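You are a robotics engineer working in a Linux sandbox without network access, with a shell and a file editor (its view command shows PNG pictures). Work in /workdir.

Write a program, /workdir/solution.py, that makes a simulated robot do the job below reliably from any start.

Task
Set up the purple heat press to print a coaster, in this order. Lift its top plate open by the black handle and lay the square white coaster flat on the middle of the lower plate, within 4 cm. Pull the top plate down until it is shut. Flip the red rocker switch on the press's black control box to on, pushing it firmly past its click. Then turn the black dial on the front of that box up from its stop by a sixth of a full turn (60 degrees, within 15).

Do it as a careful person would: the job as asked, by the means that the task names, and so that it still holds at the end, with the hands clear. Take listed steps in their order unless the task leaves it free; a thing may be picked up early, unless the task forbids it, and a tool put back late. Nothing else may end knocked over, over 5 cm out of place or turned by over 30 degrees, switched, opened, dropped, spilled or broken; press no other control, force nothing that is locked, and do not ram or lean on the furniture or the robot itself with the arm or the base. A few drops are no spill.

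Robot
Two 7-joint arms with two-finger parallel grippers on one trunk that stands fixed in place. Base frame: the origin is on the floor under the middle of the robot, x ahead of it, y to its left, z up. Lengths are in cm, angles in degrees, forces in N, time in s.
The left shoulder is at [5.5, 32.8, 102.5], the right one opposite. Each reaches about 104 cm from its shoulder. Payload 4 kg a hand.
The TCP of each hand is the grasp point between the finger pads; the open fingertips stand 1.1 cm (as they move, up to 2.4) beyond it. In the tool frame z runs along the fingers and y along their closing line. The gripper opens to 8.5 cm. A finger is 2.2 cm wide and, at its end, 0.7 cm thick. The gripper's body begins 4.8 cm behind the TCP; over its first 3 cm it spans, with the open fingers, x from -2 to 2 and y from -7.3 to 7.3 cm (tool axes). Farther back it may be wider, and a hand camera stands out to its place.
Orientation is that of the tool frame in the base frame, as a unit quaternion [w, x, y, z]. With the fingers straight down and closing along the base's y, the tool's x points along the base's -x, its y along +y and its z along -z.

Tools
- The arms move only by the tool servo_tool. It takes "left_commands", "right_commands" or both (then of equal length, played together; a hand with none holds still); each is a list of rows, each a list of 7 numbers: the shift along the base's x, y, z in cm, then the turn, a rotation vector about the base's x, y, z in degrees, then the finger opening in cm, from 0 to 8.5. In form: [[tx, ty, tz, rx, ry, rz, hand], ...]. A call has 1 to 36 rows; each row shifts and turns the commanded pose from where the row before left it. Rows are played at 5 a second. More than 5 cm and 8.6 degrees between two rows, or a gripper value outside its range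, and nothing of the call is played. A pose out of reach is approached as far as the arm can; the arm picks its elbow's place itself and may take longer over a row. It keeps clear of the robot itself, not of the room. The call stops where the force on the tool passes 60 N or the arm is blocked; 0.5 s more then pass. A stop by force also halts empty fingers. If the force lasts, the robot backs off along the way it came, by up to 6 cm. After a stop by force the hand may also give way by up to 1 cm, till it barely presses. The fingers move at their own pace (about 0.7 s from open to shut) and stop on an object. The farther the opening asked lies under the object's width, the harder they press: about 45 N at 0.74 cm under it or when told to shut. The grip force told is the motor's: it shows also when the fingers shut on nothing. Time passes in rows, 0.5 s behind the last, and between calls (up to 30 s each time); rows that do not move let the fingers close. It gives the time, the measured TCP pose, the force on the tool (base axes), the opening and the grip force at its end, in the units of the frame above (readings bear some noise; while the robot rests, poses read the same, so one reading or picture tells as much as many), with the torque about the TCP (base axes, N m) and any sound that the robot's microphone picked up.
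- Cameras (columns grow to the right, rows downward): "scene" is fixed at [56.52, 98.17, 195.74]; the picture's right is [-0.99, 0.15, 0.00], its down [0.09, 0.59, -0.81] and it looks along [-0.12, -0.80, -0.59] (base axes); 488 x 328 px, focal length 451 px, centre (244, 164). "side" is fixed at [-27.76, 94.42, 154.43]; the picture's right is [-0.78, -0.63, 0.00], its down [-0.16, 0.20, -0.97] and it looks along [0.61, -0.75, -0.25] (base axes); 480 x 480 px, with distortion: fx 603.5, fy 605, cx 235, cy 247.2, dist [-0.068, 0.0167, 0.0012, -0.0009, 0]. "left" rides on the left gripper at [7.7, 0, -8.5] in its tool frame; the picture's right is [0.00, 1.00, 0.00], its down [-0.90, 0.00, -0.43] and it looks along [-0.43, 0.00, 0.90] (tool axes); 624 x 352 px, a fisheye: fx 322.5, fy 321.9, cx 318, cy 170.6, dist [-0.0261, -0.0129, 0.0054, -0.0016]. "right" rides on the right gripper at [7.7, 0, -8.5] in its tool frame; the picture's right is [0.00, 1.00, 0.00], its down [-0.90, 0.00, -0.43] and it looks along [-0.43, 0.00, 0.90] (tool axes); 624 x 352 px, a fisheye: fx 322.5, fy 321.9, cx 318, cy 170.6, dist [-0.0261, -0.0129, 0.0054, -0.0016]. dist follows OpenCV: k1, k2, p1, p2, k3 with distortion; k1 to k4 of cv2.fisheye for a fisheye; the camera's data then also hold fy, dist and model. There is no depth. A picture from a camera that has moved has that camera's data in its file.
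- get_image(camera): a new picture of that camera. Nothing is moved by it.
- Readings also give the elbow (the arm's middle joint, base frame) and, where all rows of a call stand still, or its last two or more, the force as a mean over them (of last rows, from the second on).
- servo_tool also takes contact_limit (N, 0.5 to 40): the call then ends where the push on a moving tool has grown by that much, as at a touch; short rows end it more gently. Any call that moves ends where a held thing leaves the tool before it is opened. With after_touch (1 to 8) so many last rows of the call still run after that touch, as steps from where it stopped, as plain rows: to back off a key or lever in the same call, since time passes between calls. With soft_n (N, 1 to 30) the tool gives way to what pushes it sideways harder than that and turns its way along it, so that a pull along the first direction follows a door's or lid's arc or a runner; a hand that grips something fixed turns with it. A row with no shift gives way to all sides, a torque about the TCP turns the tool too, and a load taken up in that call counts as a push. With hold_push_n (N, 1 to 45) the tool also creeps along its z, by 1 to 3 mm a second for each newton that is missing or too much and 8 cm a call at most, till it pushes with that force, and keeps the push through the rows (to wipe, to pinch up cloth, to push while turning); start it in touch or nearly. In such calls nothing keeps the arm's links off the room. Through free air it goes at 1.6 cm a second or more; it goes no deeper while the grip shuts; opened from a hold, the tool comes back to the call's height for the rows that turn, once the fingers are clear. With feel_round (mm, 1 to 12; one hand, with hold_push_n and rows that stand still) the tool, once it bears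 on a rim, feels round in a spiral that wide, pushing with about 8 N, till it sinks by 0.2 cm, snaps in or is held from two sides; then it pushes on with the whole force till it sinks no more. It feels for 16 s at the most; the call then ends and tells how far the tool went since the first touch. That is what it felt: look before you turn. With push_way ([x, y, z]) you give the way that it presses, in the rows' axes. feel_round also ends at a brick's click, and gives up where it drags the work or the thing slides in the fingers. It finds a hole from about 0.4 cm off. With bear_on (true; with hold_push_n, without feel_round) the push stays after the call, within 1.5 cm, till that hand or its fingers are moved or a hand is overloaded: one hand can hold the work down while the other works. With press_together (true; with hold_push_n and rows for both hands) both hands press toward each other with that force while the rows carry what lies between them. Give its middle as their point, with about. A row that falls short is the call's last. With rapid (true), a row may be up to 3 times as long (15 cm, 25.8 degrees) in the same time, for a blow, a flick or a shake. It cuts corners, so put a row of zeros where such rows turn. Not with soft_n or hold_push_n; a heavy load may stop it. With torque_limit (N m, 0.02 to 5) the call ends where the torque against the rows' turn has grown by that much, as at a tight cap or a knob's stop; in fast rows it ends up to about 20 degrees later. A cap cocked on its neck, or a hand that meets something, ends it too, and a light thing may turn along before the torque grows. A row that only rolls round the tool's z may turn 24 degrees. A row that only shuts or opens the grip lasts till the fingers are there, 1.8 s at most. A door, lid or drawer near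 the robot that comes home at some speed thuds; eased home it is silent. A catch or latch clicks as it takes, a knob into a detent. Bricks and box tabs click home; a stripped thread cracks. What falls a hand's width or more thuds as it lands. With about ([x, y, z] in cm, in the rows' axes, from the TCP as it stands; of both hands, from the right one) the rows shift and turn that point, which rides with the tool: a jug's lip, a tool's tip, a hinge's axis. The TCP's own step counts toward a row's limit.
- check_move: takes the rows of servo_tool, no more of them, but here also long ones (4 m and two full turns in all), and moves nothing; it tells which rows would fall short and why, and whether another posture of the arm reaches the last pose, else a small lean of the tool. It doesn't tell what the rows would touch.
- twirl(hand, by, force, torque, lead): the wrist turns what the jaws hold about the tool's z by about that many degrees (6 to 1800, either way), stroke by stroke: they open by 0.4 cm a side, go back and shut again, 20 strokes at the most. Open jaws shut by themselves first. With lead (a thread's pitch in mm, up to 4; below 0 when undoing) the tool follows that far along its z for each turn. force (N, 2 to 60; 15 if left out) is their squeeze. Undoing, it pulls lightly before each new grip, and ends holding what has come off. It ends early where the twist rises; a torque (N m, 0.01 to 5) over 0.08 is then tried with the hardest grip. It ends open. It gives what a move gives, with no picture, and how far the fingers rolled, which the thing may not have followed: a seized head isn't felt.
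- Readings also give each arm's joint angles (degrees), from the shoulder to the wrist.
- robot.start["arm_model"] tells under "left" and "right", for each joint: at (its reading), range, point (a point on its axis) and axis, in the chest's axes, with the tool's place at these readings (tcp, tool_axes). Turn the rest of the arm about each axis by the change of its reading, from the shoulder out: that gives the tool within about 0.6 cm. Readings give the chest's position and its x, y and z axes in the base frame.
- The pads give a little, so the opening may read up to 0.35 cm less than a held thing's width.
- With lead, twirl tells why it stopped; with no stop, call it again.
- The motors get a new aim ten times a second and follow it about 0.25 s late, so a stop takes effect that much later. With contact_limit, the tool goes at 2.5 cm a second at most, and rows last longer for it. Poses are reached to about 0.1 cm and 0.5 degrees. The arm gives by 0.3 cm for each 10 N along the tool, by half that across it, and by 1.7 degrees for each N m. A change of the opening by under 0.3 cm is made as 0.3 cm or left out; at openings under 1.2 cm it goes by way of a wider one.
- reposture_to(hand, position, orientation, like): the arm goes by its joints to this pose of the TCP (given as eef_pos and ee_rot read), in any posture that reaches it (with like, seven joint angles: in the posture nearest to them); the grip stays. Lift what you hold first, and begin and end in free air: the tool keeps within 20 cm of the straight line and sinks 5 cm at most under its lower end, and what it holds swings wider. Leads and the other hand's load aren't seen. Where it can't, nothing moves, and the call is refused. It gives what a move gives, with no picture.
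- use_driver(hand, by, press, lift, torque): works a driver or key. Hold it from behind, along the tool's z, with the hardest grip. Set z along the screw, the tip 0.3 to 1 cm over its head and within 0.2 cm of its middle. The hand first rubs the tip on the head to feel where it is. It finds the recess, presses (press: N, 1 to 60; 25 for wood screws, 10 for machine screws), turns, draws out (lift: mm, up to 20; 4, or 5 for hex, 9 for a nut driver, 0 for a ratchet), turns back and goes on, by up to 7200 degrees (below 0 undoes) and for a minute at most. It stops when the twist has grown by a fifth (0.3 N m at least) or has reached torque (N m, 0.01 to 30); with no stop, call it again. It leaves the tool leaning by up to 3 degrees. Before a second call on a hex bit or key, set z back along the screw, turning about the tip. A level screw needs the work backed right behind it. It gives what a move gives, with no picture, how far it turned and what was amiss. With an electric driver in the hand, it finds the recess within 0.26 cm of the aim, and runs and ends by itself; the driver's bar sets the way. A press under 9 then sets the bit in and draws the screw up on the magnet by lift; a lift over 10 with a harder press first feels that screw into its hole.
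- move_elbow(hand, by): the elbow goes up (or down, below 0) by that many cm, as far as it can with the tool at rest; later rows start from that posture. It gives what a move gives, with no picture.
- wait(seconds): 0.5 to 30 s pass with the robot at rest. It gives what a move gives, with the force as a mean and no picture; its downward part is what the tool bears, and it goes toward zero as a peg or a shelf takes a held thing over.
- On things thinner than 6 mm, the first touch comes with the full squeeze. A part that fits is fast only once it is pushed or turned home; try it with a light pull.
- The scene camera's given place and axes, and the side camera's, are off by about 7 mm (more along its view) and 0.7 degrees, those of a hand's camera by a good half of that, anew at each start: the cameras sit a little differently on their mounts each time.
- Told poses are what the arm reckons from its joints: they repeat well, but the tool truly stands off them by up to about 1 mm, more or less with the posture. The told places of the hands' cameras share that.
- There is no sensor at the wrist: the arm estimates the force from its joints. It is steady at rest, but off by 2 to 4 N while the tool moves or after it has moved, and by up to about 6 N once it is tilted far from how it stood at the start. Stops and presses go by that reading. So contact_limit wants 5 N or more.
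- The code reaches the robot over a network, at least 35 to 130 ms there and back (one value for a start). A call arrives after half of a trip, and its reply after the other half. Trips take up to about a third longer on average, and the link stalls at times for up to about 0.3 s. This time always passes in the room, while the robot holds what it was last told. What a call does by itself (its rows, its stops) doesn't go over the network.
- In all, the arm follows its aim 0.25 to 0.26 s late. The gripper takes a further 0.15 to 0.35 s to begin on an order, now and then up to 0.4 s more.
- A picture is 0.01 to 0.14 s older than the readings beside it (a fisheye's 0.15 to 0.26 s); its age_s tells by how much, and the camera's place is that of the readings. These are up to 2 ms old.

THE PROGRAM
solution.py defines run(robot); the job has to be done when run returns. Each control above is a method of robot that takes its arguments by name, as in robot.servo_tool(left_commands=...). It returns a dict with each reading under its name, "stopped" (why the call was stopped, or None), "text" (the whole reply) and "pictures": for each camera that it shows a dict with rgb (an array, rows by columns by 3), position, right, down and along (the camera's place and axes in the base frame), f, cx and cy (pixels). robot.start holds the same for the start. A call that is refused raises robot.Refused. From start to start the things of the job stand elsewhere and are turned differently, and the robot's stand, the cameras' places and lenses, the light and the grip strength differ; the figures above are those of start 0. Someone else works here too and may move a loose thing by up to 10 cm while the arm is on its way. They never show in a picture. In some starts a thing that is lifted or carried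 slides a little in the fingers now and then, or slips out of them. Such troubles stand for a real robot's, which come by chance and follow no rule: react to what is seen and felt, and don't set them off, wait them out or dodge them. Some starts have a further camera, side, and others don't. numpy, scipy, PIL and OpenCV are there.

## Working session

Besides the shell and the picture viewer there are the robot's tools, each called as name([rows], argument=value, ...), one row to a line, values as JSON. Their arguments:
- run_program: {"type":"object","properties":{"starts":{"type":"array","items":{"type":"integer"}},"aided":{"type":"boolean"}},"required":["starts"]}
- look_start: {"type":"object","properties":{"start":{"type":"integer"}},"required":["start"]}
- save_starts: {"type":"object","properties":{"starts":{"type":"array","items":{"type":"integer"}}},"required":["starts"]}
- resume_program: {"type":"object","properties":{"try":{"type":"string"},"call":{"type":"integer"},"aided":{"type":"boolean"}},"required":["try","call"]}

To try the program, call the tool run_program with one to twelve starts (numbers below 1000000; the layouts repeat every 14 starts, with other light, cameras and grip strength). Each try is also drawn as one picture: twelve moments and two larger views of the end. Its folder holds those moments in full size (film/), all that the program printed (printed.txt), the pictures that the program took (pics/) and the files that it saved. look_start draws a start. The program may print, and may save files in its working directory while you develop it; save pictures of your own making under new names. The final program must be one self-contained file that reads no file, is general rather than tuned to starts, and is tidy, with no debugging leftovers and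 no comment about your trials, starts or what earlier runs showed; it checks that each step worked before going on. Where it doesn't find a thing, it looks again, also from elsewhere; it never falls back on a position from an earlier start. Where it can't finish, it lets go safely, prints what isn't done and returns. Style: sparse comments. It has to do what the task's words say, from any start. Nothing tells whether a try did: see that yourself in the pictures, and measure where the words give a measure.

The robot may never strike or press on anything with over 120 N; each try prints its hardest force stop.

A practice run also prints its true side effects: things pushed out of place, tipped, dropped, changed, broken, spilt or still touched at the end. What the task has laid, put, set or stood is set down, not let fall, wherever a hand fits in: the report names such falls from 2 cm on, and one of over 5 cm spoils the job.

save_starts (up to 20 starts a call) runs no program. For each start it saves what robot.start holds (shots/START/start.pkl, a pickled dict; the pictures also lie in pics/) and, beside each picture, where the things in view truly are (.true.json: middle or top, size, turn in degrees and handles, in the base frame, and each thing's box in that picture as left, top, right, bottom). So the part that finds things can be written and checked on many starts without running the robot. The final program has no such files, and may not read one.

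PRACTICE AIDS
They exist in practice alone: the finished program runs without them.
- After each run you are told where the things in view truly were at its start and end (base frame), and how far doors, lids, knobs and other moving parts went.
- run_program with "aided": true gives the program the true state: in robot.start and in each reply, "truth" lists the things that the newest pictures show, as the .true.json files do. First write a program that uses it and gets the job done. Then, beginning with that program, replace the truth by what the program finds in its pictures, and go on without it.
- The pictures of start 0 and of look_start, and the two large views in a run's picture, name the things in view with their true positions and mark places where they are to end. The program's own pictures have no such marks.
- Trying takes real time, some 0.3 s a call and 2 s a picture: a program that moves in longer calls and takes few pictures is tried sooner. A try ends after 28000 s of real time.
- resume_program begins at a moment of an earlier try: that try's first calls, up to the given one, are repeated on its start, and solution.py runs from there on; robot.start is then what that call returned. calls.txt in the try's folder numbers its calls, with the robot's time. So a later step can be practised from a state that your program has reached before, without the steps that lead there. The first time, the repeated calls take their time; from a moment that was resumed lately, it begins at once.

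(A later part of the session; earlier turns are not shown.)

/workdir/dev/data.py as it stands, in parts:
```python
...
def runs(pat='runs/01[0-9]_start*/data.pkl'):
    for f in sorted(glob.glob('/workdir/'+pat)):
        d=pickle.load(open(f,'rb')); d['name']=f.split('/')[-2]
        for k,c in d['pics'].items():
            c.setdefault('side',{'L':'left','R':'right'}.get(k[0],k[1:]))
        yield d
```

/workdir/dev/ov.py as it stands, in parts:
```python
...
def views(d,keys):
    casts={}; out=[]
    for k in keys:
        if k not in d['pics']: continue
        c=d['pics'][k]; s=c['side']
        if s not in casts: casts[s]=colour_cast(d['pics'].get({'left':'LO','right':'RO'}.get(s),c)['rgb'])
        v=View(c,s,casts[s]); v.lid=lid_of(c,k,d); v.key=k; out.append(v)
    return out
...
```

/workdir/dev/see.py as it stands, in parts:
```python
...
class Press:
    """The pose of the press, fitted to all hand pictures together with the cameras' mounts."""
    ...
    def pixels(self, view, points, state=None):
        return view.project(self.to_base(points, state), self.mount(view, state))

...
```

```bash
cd /workdir; cat dev/lib0.py dev/x6.py; cat dev/ov.py dev/data.py dev/pk.py
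```

```text
import numpy as np, cv2, pickle
from scipy.spatial.transform import Rotation as Rot

def unit(v):
    v=np.asarray(v,float); return v/np.linalg.norm(v)
def q2R(q): return Rot.from_quat([q[1],q[2],q[3],q[0]]).as_matrix()
def R2q(R):
    x,y,z,w=Rot.from_matrix(R).as_quat(); return [w,x,y,z]
def rotv(v): return Rot.from_rotvec(np.asarray(v,float),degrees=True).as_matrix()
def frame(z,x):
    z=unit(z); x=np.asarray(x,float); x=unit(x-z*(x@z)); return np.column_stack([x,np.cross(z,x),z])
DOWN=frame([0,0,-1],[-1,0,0])
CAMP=np.array([7.7,0,-8.5])
CAMR=np.column_stack([[0,1,0],unit([-0.9023,0,-0.4312]),unit([-0.4312,0,0.9023])])
def cam_pose(eye,target,down):
    a=unit(np.asarray(target,float)-eye); d=np.asarray(down,float); d=unit(d-a*(d@a))
    R=np.column_stack([np.cross(d,a),d,a])@CAMR.T
    return np.asarray(eye,float)-R@CAMP,R

class Arm:
    def __init__(s,robot,name,st):
        s.r,s.n,s.st=robot,name,st
        s.open=st['last'][name+'_grip_width']; s.open=min(s.open,8.5)
    @property
    def p(s): return np.array(s.st['last'][s.n+'_eef_pos'])
    @property
    def R(s): return q2R(s.st['last'][s.n+'_ee_rot'])
    @property
    def f(s): return np.array(s.st['last'][s.n+'_contact_force'])
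    @property
    def q(s): return np.array(s.st['last'][s.n+'_joint angles'])
    @property
    def w(s): return s.st['last'][s.n+'_grip_width']
    def rows(s,rows,**k):
        out=None
        for i in range(0,len(rows),36):
            out=s.r.servo_tool(**{s.n+'_commands':[[float(v) for v in r] for r in rows[i:i+36]]},**k)
            s.st['last']=out
            if out['stopped']: break
        return out
    def path(s,poses,step=3.,turn=7.,open=None,**k):
        if open is not None: s.open=open
        p,R=s.p,s.R; rows=[]
        for p1,R1 in poses:
            p1=np.asarray(p1,float); R1=R if R1 is None else R1
            d=p1-p; w=Rot.from_matrix(R1@R.T).as_rotvec(degrees=True)
            n=max(1,int(np.ceil(max(np.linalg.norm(d)/step,np.linalg.norm(w)/turn))))
            rows+=[[*(d/n),*(w/n),s.open]]*n
            p,R=p1,R1
        return s.rows(rows,**k)
    def go(s,p,R=None,**k): return s.path([(p,R)],**k)
    def grip(s,o):
        s.open=o; return s.rows([[0,0,0,0,0,0,o]])
    def rep(s,p,R,like=None):
        k={} if like is None else {'like':[float(v) for v in like]}
        s.st['last']=s.r.reposture_to(hand=s.n,position=[float(v) for v in p],orientation=[float(v) for v in R2q(R)],**k)
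        return s.st['last']
    def look(s): return s.r.get_image(camera=s.n)['pictures'][s.n]
    def show(s,tag=''):
        l=s.st['last']; z=s.R[:,2]
        extra=[x[:110] for x in l['text'].split('\n') if not x.startswith(('left_','right_','chest','time','stops so far','right joints allow','left joints allow'))]
        print(tag,'t',l['time'],'p',s.p,'yaw/pitch %.1f %.1f'%(np.degrees(np.arctan2(z[1],z[0])),np.degrees(np.arcsin(-z[2]))),'f',s.f,'w',s.w,'gf',l[s.n+'_gripper_force'],'q',s.q.round().astype(int),*extra)
def tool(yaw,pitch,roll=0):
    return rotv([0,0,yaw])@rotv([0,pitch,0])@rotv([roll,0,0])@frame([1,0,0],[0,0,1])
def truth(o,name):
    for t in o.get('truth',[]) if not isinstance(o.get('truth'),dict) else o['truth']['things']:
        if t['name']==name: return t
def note(o):
    print('   ',[l for l in o['text'].split('\n') if not l.startswith(('left_','right_','chest','time'))])

def planar(n,p,R):
    s=1 if n=='right' else -1
    S=np.array([6,-33*s,102.5]); up,fore,hand=42.08,31.44,30.95
    v=p-hand*R[:,2]-S; d=np.clip(np.linalg.norm(v),25,up+fore-.5)
    az=np.degrees(np.arctan2(v[1],v[0]))
    q4=np.degrees(np.arccos((d*d-up*up-fore*fore)/(2*up*fore)))
    q2=np.degrees(np.arctan2(np.hypot(*v[:2]),v[2])-np.arccos((d*d+up*up-fore*fore)/(2*up*d)))
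    a,b,c=Rot.from_matrix((rotv([0,0,az])@rotv([0,q2+q4,0])).T@R@rotv([0,0,180])).as_euler('ZYZ',degrees=True)
    return np.array([s*az,q2,0,q4,-s*a,b,-s*c])
def run(robot):
    import sys
    out=sys.stdout
    sys.stdout=open('log.txt','w',buffering=1); np.set_printoptions(precision=2,suppress=True)
    st={'last':robot.start}
    L,A=Arm(robot,'left',st),Arm(robot,'right',st)
    px,py,pz=truth(robot.start,'heat press top platen')['pivot']
    O=np.array([px-18,py,90.])
    pics={'0'+k:v for k,v in robot.start['pictures'].items()}
    def tr(a,p,R):
        p=np.array(p,float); q=planar(a.n,p,R); a.rep(p,R,q)
        if np.abs(a.q-q).max()>15: print('   posture off',q.round(),a.q)
    def snap(n,a):
        a.show(n); o=robot.get_image(camera=a.n); p=o['pictures'][a.n]
        p['tcp']=a.p; p['R']=a.R; p['w']=a.w; p['side']=a.n; p['truth']=o['truth']; pics[n]=p
        return o
    def co(o):
        t=truth(o,'coaster blank'); print('   coaster',t and (t['centre'],t['yaw'],t['tilt'])); return t and np.array(t['centre'])
    def hp(ang):
        a=np.radians(17.82+ang); return np.array([px-29.41*np.cos(a),py,pz+29.41*np.sin(a)])
    sh=np.array([5.5,-32.8,102.5])
    def ori(ang):
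        for pitch in np.arange(78-.6*ang,20,-1.):
            R=tool(0,pitch,0)@rotv([8,0,0])@rotv([0,0,90])
            if np.linalg.norm(hp(ang)-31*R[:,2]-sh)<70: break
        return R
    def arc(angs,n):
        rows=[]
        for a,b in zip(angs,angs[1:]):
            d=hp(b)-hp(a); w=Rot.from_matrix(ori(max(b,8))@ori(max(a,8)).T).as_rotvec(degrees=True)
            rows+=[[*(d/n),*(w/n),0]]*n
        return A.rows(rows)
    def main():
        L.go(L.p+[-2,0,15]); A.go(A.p+[-2,0,15])
        tr(L,[38,33,128],tool(-42,24,0)); snap('LO',L)
        tr(A,[38,-35,128],tool(35,24,0)); snap('RO',A)
        tr(A,O+[-22,-22,32],tool(40,36,0)); snap('R1',A)
        R=ori(8); A.grip(5.5)
        tr(A,hp(0)-R[:,2]*14+[-3,0,0],R); snap('R2',A)
        A.go(hp(0)-R[:,2]*5,R)
        A.go(hp(0)+R[:,2]*.5,R,step=1.5); A.show('at')
        A.grip(0); A.show('grip')
        for angs in ([0,1,2,3],[3,4,5],[5,6,7],[7,8,9],[9,12,15,20],[20,25,30,35,40,45,48,50]):
            o=arc(angs,2); A.show('open %d'%angs[-1])
            if o['stopped']: return
        A.grip(4.5); A.path([(A.p-A.R[:,2]*6,None),(A.p-A.R[:,2]*6+[-12,-3,0],None)],open=3); A.show('away')
        tr(A,O+[-28,-12,28],tool(45,45,0)); c=co(snap('R3',A))
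        if c is None: c=np.array(truth(robot.start,'coaster blank')['centre'])
        R=tool(60,62,0); z=R[:,2]
        def tip(c,R): return np.array([c[0],c[1],c[2]+.25])-R@[-1.1,0,2.3]
        tr(A,tip(c,R)+[-3,-5,15],R); c=co(snap('C1',A))
        A.go(tip(c,R)+[-1.5,-3,5],R); c2=co(snap('C2',A))
        if c2 is not None and np.linalg.norm(c2-c)>.5: print('MOVED',c,c2,file=out); c=c2
        A.go(tip(c,R)+[0,0,1.5],R)
        A.go(tip(c,R)+[0,0,-1],R,step=.25,contact_limit=6); A.show('touch'); print('   dz',A.p-tip(c,R))
        k=dict(hold_push_n=8,push_way=[0,0,-1])
        A.rows([[0,0,0,0,0,0,3]]*3,**k); A.show('push')
        goal=O+[-20.5,-26.5,.25]; mid=np.array([goal[0],min(c[1],max(c[1]-2,goal[1]+3)),c[2]]); near=goal+[0,3,0]
        for a,b in ((c,mid),(mid,near)):
            d=b-a; d[2]=0; n=int(np.linalg.norm(d)/1.5)+1
            A.rows([[*(d/n),0,0,0,3]]*n,**k); A.show('drag')
        c=co(snap('C3',A)); d=goal-c; d[2]=0
        A.rows([[*(d/4),0,0,0,3]]*4,**k); A.show('drag')
        A.path([(A.p+[0,0,2],None),(A.p+[-2,-4,10],None)]); c=co(snap('C4',A))
        R=tool(65,0,90); z=R[:,2]; edge=O[1]-28
        t=np.array([c[0],c[1],90.25]); t-=z*((t[1]-(edge-1.))/z[1]); g=t-z*2.4
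        tr(A,g-z*7+[0,0,8],R); A.show('turned')
        A.go(g-z*6,R); snap('P1',A)
        A.go(g,R,step=1,contact_limit=10); A.show('in')
        A.grip(0); A.show('pinch')
        off=c-A.p
        lay=O+[-3,-15+(c[1]-edge)+.2,9.45]-off
        A.path([(g+[0,0,2.5],R),(g+[0,2.5,4],R),(g+[2,3,12],R),(lay+[0,0,2.5],R)],step=2); A.show('over'); co(snap('P2',A))
        A.go(lay+[0,0,-.6],R,step=.25,contact_limit=5); A.show('laid'); print('   dz',A.p-lay)
        A.grip(3); A.path([(A.p-z*6.5,R),(A.p-z*6.5+[-2,0,7],R)]); A.show('back')
        R=tool(55,40,0); z=R[:,2]
        c=lay+off
        tr(A,tip(c,R)+[-6,-7,9],R); c=co(snap('D1',A))
        t=tip(c+[0,1.5,0],R)
        A.go(t+[0,0,1.5],R)
        A.go(t+[0,0,-1],R,step=.25,contact_limit=6); A.show('touch'); print('   dz',A.p-t)
        A.rows([[0,0,0,0,0,0,3]]*3,**k); A.show('push')
        d=O-c; d[2]=0; n=int(np.linalg.norm(d)/1.3)+1
        A.rows([[*(d/n),0,0,0,3]]*n,**k); A.show('drag')
        A.path([(A.p+[-1,0,1.5],None),(A.p+[-7,-8,7],None)]); co(snap('D3',A))
        A.go(O+[-20,-10,22],open=5)
        R=ori(49)
        tr(A,hp(49)-R[:,2]*8+[-12,0,2],R); snap('H1',A)
        A.path([(hp(49)-R[:,2]*6,R),(hp(49)+R[:,2]*.4,R)],step=1.5); A.show('at')
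        A.grip(0); A.show('grip')
        for angs in ([49,45,40,35,30,25,20,15,12,9],[9,7,6,5,4],[4,3,2,1,0],[0,-1,-2]):
            o=arc(angs,2); A.show('close %d'%angs[-1])
            if o['stopped']: return
        A.grip(4.5); A.go(A.p-A.R[:,2]*12+[-2,0,0]); snap('H2',A)
        tr(A,[38,-35,128],tool(35,24,0)); A.show('home')
        def RR(lean,tilt=15): return rotv([-lean,0,0])@tool(0,90-tilt,0)
        tr(L,O+[-20,34,26],tool(-40,42,0)); snap('L1',L)
        tr(L,O+[-16,22,20],tool(0,55,-70)); snap('L2',L)
        L.grip(0)
        tr(L,O+[-18,28,17],tool(-25,42,0)); snap('L3',L)
        R=RR(25); z=R[:,2]
        sw=O+[-8.8,19.5,2.8]; g=sw-R@[1.1,0,2.4]+[-1,0,0]
        L.path([(g-z*12,R),(g,R)],step=2); L.show('pre')
        L.rows([[.15,0,0,0,0,0,0]]*12,contact_limit=5); L.show('touch')
        for i in range(12):
            if 'click' in st['last']['text']: break
            o=L.rows([[.1,0,0,0,0,0,0]]*2); L.show('push')
            if o['stopped'] or abs(L.f[0])>35: break
        L.rows([[.1,0,0,0,0,0,0]]*1); L.show('firm')
        L.path([(g,R),(g-z*12,R)],step=1.5); L.show('up')
        L.go(O+[-18,28,17],tool(-25,42,0),open=3.4); snap('L4',L)
        d=O+[-10.3,25.2,3.8]
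        R=RR(45,12); z=R[:,2]; g=d-z*1.3
        L.path([(g-z*10+[0,-2,3],R),(g-z*2,R)],step=1.5); L.go(g,R,step=.7); L.show('at')
        L.grip(0); L.show('grip')
        L.rows([[0,0,0,5,0,0,0]]*9,about=[float(v) for v in d-L.p]); L.show('turn')
        L.grip(3.4); L.go(L.p-L.R[:,2]*12); L.show('up')
        L.go(O+[-18,28,17],tool(-25,42,0)); snap('L5',L)
        tr(L,[38,33,128],tool(-42,24,0)); L.show('home')
    try: main()
    except Exception as e:
        import traceback; traceback.print_exc(file=sys.stdout); print('EXC',repr(e)[:300],file=out)
    pickle.dump({'pics':pics,'O':O,'truth':robot.start['truth']},open('data.pkl','wb'))
import sys
from data import *
from see import *
np.set_printoptions(precision=2,suppress=True,linewidth=200)
def lid_of(c,k,d):
    if 'truth' in c:
        for t in c['truth']:
            if t['name']=='heat press top platen': return t['now']
        return 49. if k[0] in 'CDP' or k=='R3' else 0.
    return 49. if k=='R4' and d['name'][4:] in('start2','start6','start7','start9') else 0.
def views(d,keys):
    casts={}; out=[]
    for k in keys:
        if k not in d['pics']: continue
        c=d['pics'][k]; s=c['side']
        if s not in casts: casts[s]=colour_cast(d['pics'].get({'left':'LO','right':'RO'}.get(s),c)['rgb'])
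        v=View(c,s,casts[s]); v.lid=lid_of(c,k,d); v.key=k; out.append(v)
    return out
def overlay(P,v,reach=4,k=2):
    P.edges(v,reach); px,found,good,owner,_=P.debug
    im=cv2.resize(v.lens['rgb'][:,:,::-1],None,fx=k,fy=k,interpolation=cv2.INTER_CUBIC)
    im=(255*(im/255.)**.7).astype(np.uint8)
    for p,f,g in zip(px,found,good):
        cv2.circle(im,tuple(((p+.5)*k).astype(int).tolist()),2,(0,255,0) if g else (0,0,255),-1)
        if g: cv2.line(im,tuple(((p+.5)*k).astype(int).tolist()),tuple(((f+.5)*k).astype(int).tolist()),(255,255,0),1)
    cv2.putText(im,v.key,(5,16),0,0.5,(0,255,255),1)
    return im
if __name__=='__main__':
    d=[d for d in runs() if d['name']==sys.argv[1]][0]
    P=Press([*d['O'],0]); P.views=views(d,['LO','RO','R1','R2','R3','D1','L1','L2','L3'])
    P.fit([8,4]); print(P.state-np.r_[d['O'],np.zeros(13)])
    ims=[overlay(P,v) for v in P.views if v.key in sys.argv[2:]]
    cv2.imwrite('/workdir/view/a.png',np.vstack(ims))
import pickle,glob,numpy as np
def runs(pat='runs/01[0-9]_start*/data.pkl'):
    for f in sorted(glob.glob('/workdir/'+pat)):
        d=pickle.load(open(f,'rb')); d['name']=f.split('/')[-2]
        for k,c in d['pics'].items():
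            c.setdefault('side',{'L':'left','R':'right'}.get(k[0],k[1:]))
        yield d
import sys,pickle,cv2,numpy as np
def sheet(run,keys,out,n=3,scale=.66):
    d=pickle.load(open(run+'/data.pkl','rb'))['pics']
    ims=[]
    for k in keys or [k for k in d if k[0]!='0']:
        if k not in d: continue
        im=cv2.resize(d[k]['rgb'][:,:,::-1],(int(624*scale),int(352*scale)),interpolation=cv2.INTER_AREA if scale<1 else cv2.INTER_CUBIC).copy()
        cv2.putText(im,k,(5,16),0,0.5,(0,255,255),1); ims.append(im)
    while len(ims)%n: ims.append(np.zeros_like(ims[0]))
    cv2.imwrite(out,np.vstack([np.hstack(ims[i:i+n]) for i in range(0,len(ims),n)]))
if __name__=='__main__':
    sheet(sys.argv[1],sys.argv[5:],sys.argv[2],int(sys.argv[3]),float(sys.argv[4]))
```

```bash
cd /workdir/dev; python3 ov.py 013_start16 R1 L3; cd ..; python3 dev/pk.py runs/013_start10 view/b.png 3 0.66 LO RO R1 R2 R3 C1 C2 C3 C4 P1 P2 D1 D3 H1 H2 L1 L2 L3 L4 L5; cat shots/0/pics/000_scene.true.json | head -c 3500
```

```text
[ 0.14  0.05  0.02  0.23  0.4  -0.52  0.83  0.42 -0.08 -0.13 -0.1   0.05 -0.3  -0.56 -0.24  0.57]
{"time_s": 0.0, "things": [{"name": "heat press top platen", "centre": [63.4, -10.0, 102.4], "handles": [[52.0, -10.0, 111.5]], "moves": "turns", "axis": [0.0, 1.0, 0.0], "pivot": [80.0, -10.0, 102.5], "now": -0.0, "shut_open": [0.0, 50.0], "box": [109, 153, 224, 242]}, {"name": "coaster blank", "centre": [41.6, -9.1, 90.2], "size": [9.5, 9.5, 0.5], "yaw": 172.0, "tilt": 0, "foot_top_z": [90.0, 90.5], "box": [227, 210, 257, 231]}, {"name": "heat press power switch", "centre": [53.7, 9.5, 93.8], "handles": [[53.2, 9.5, 92.9]], "moves": "turns", "axis": [0.0, -1.0, 0.0], "pivot": [53.7, 9.5, 93.8], "now": -7.0, "shut_open": [-7.0, 7.0]}, {"name": "heat press heat dial", "centre":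 [53.0, 15.2, 93.8], "handles": [[52.4, 15.2, 93.8]], "moves": "turns", "axis": [1.0, 0.0, 0.0], "pivot": [54.0, 15.2, 93.8], "now": -0.0, "shut_open": [0.0, 120.0], "box": [211, 271, 219, 279]}, {"name": "mug blank", "centre": [42.0, 30.6, 94.8], "size": [11.3, 7.8, 9.5], "yaw": -90.0, "tilt": 0, "foot_top_z": [90.0, 99.5], "box": [248, 291, 280, 328]}, {"name": "mug press jaw", "centre": [56.9, 51.3, 97.0], "handles": [[54.9, 56.4, 97.5]], "moves": "turns", "axis": [0.0, 0.0, -1.0], "pivot": [63.0, 48.6, 90.0], "now": 80.0, "shut_open": [0.0, 80.0]}, {"name": "mug press heat dial", "centre": [56.0, 60.2, 93.8], "handles": [[55.4, 60.2, 93.8]], "moves": "turns", "axis": [1.0, 0.0, 0.0], "pivot": [57.0, 60.2, 93.8], "now": -0.0, "shut_open": [0.0, 120.0]}, {"name": "press bench middle drawer", "centre": [51.8, 45.0, 75.3], "handles": [[33.5, 45.0, 77.0]], "moves": "slides", "axis": [-1.0, 0.0, 0.0], "now": 0.0, "shut_open": [0.0, 37.4]}, {"name": "press cloth", "centre": [44.0, 70.0, 90.3], "corners": [[37.5, 76.6, 90.2], [37.5, 63.6, 90.1], [50.6, 63.4, 90.1], [50.4, 76.4, 90.1]], "top_z": 91.7, "own_corners": [[50.6, 63.4, 90.1], [50.7, 64.0, 90.3], [50.3, 63.9, 90.4], [49.9, 63.5, 90.6]], "lies_open": 0.27}]}
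```

View /workdir/view/a.png

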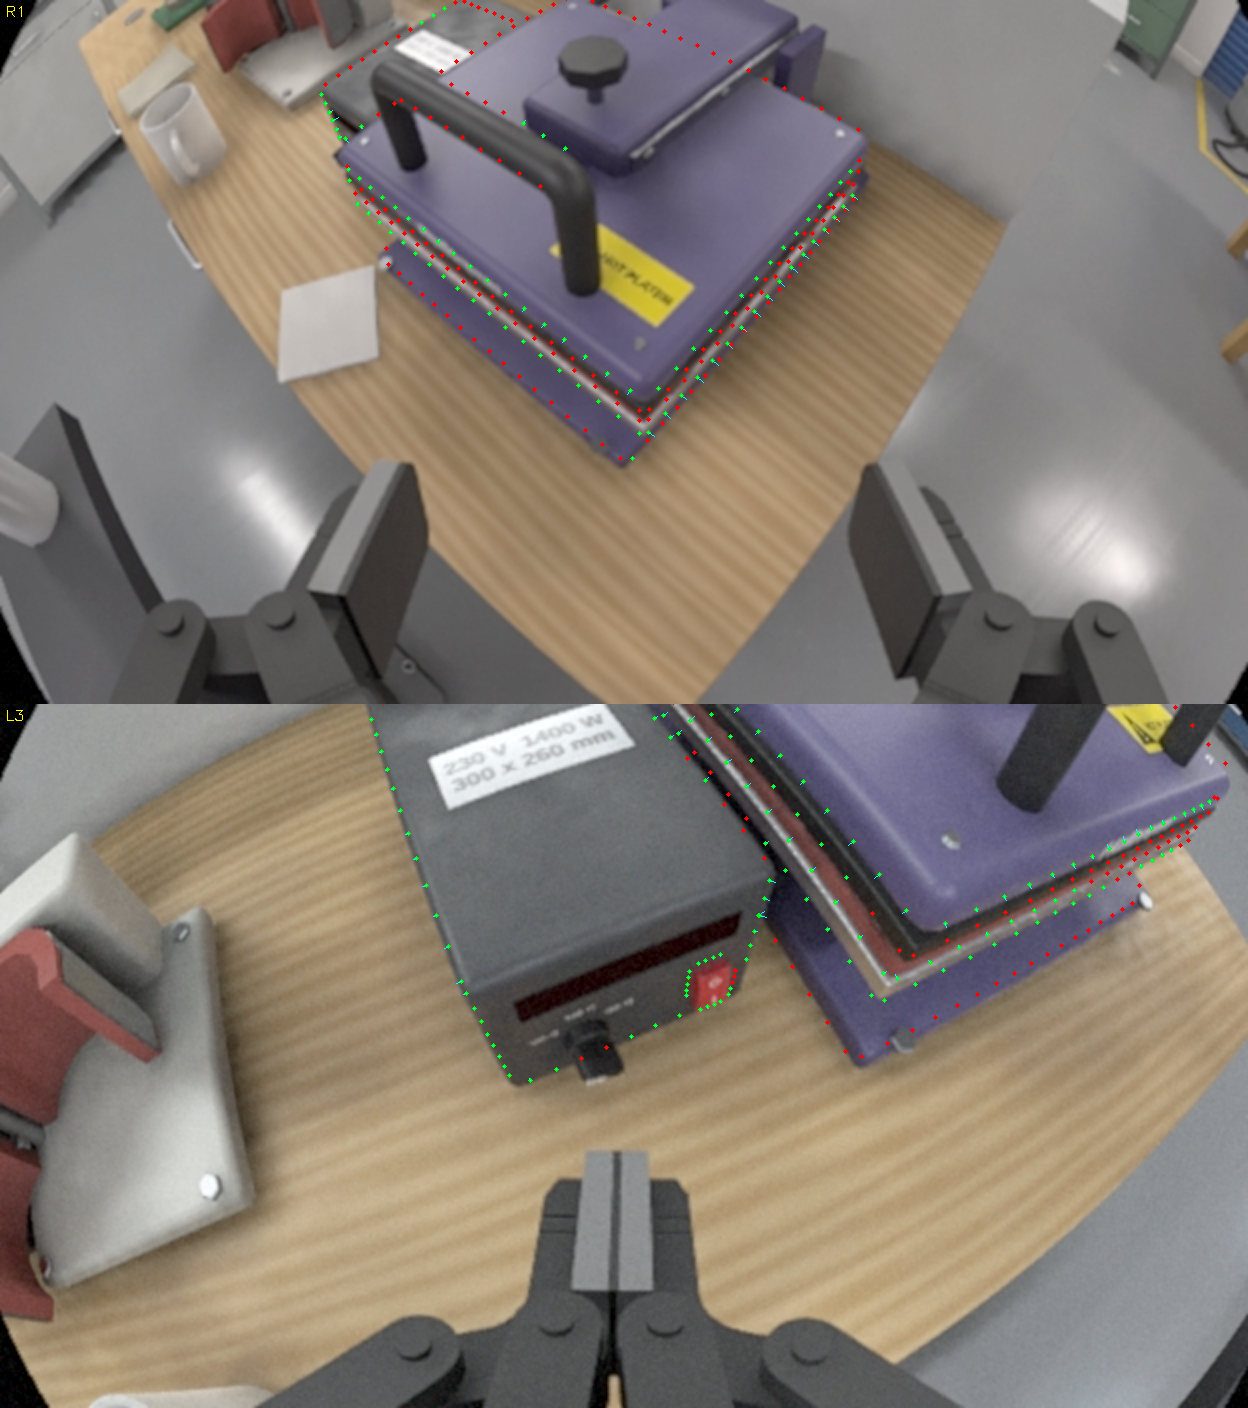

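View /workdir/view/b.png

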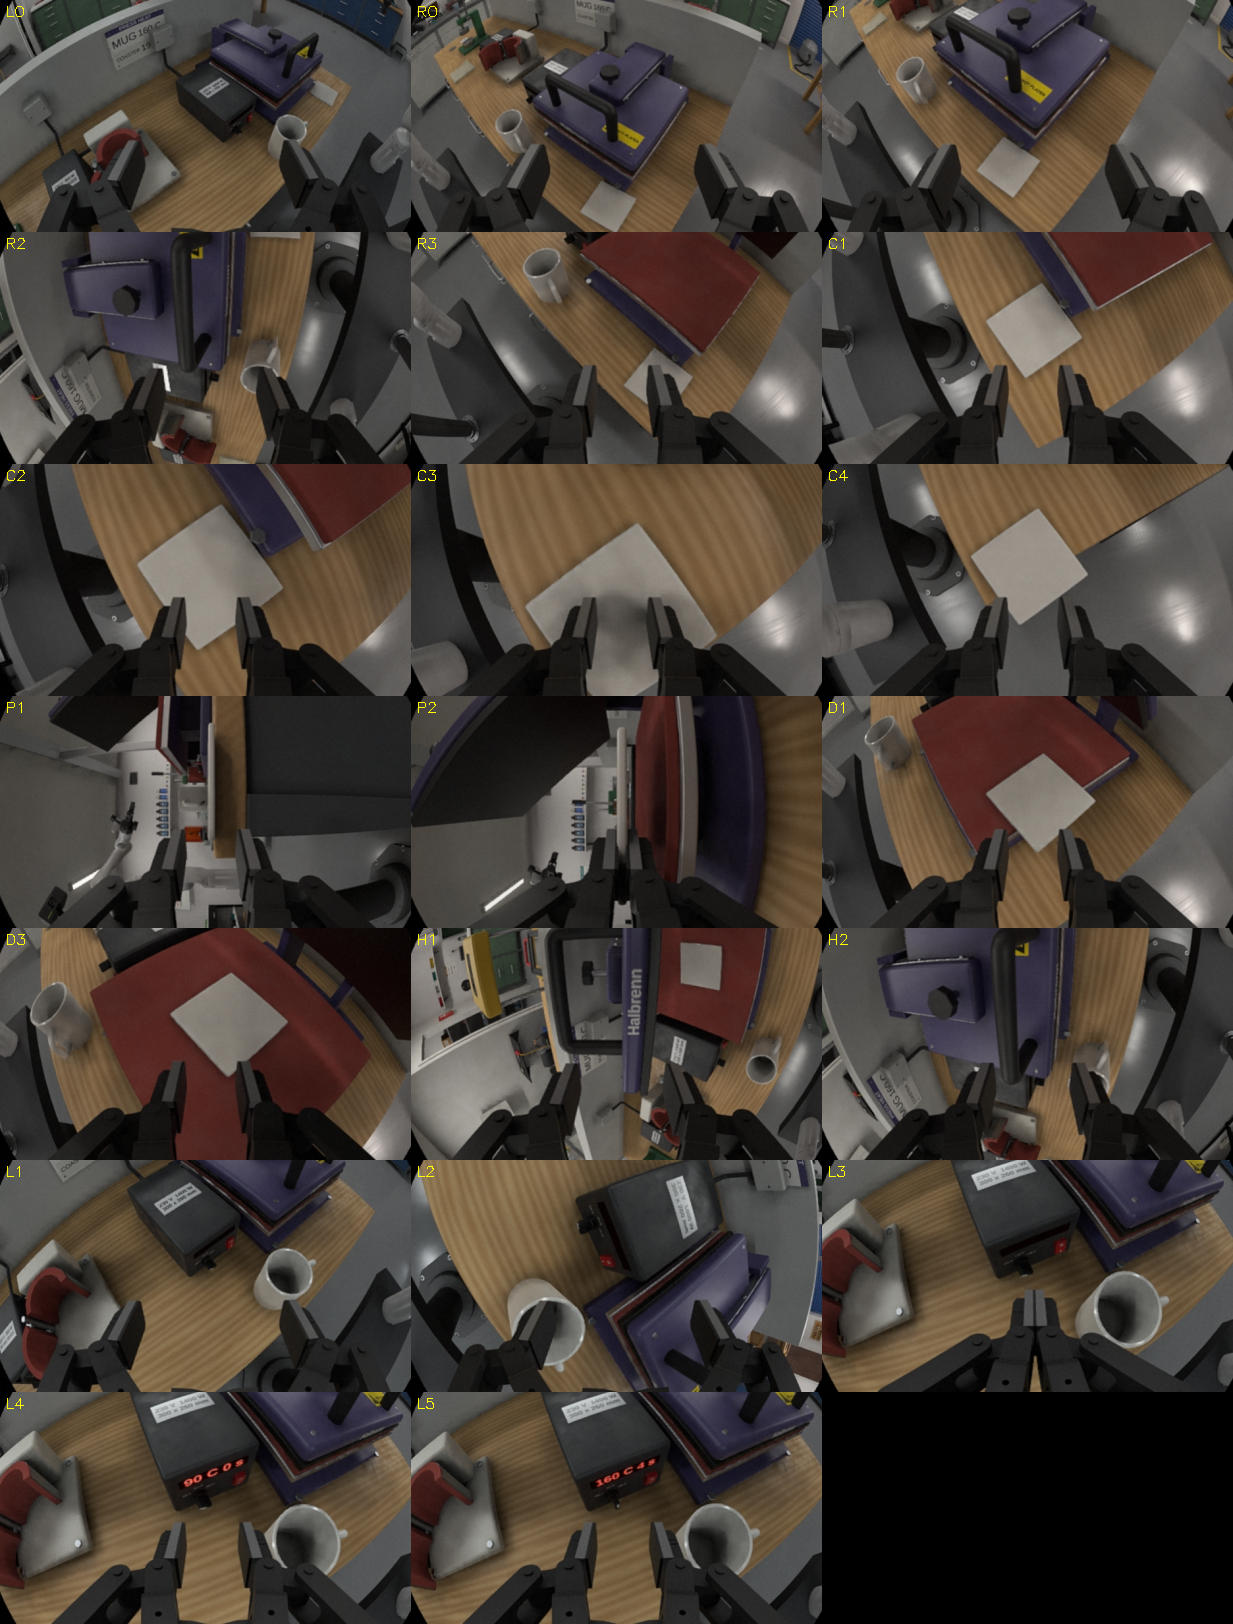

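```bash
cd /workdir/dev; cat > cls.py <<'E'
import sys
from ov import *
PAL=np.array([[128,128,128],[60,150,220],[200,60,140],[30,30,230],[0,255,255],[255,120,0]],float)
rows=[]
for name in sys.argv[1].split(','):
    d=[d for d in runs() if d['name']==name][0]
    for v in views(d,sys.argv[2:]):
        rows.append(np.hstack([(255*(v.lens['rgb'][:,:,::-1]/255.)**.7).astype(np.uint8),np.einsum('chw,ck->hwk',v.colours,PAL).astype(np.uint8)]))
cv2.imwrite('/workdir/view/a.png',np.vstack(rows))
E
python3 cls.py 013_start16,013_start10 R1 L3
```

```text
(no output)
```

View /workdir/view/a.png

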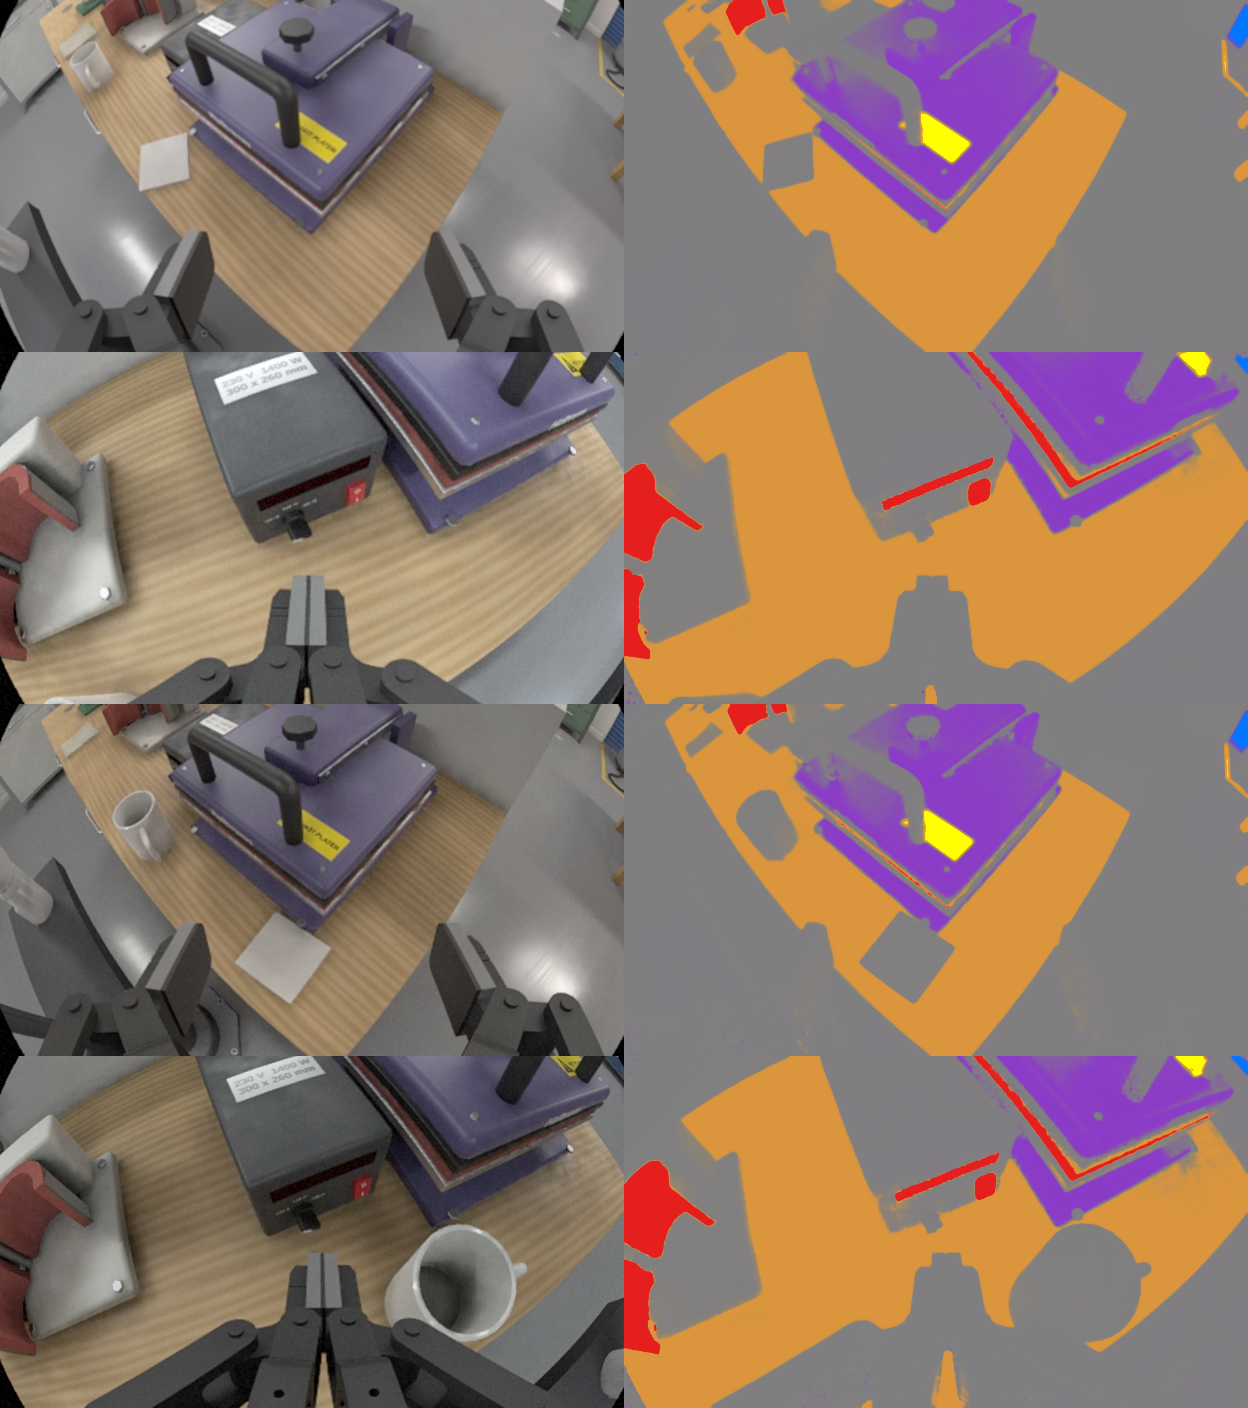

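```bash
cd /workdir/dev; cat > ortho.py <<'E'
import sys
from ov import *
d=[d for d in runs() if d['name']=='013_start16'][0]
P=Press([*d['O'],0])
def ortho(v,z,x0,x1,y0,y1,k=16):
    X,Y=np.meshgrid(np.arange(x1,x0,-1/k),np.arange(y1,y0,-1/k),indexing='ij')
    px=P.pixels(v,np.dstack([X,Y,X*0+z])).astype(np.float32)
    im=cv2.remap(v.lens['rgb'][:,:,::-1].copy(),px[...,0],px[...,1],cv2.INTER_CUBIC)
    im=(255*(im/255.)**.7).astype(np.uint8)
    for x in range(x0,x1):
        if x%5==0: cv2.line(im,(0,(x1-x)*k),(im.shape[1],(x1-x)*k),(0,255,0),1); cv2.putText(im,str(x),(2,(x1-x)*k-2),0,.4,(0,255,255))
    for y in range(y0,y1):
        if y%5==0: cv2.line(im,((y1-y)*k,0),((y1-y)*k,im.shape[0]),(0,255,0),1); cv2.putText(im,str(y),((y1-y)*k+2,12),0,.4,(0,255,255))
    return im
vs={v.key:v for v in views(d,['R1','R2'])}
cv2.imwrite('/workdir/view/a.png',np.hstack([ortho(vs[k],13.7,-16,22,-18,18) for k in vs]))
E
python3 ortho.py
```

```text
(no output)
```

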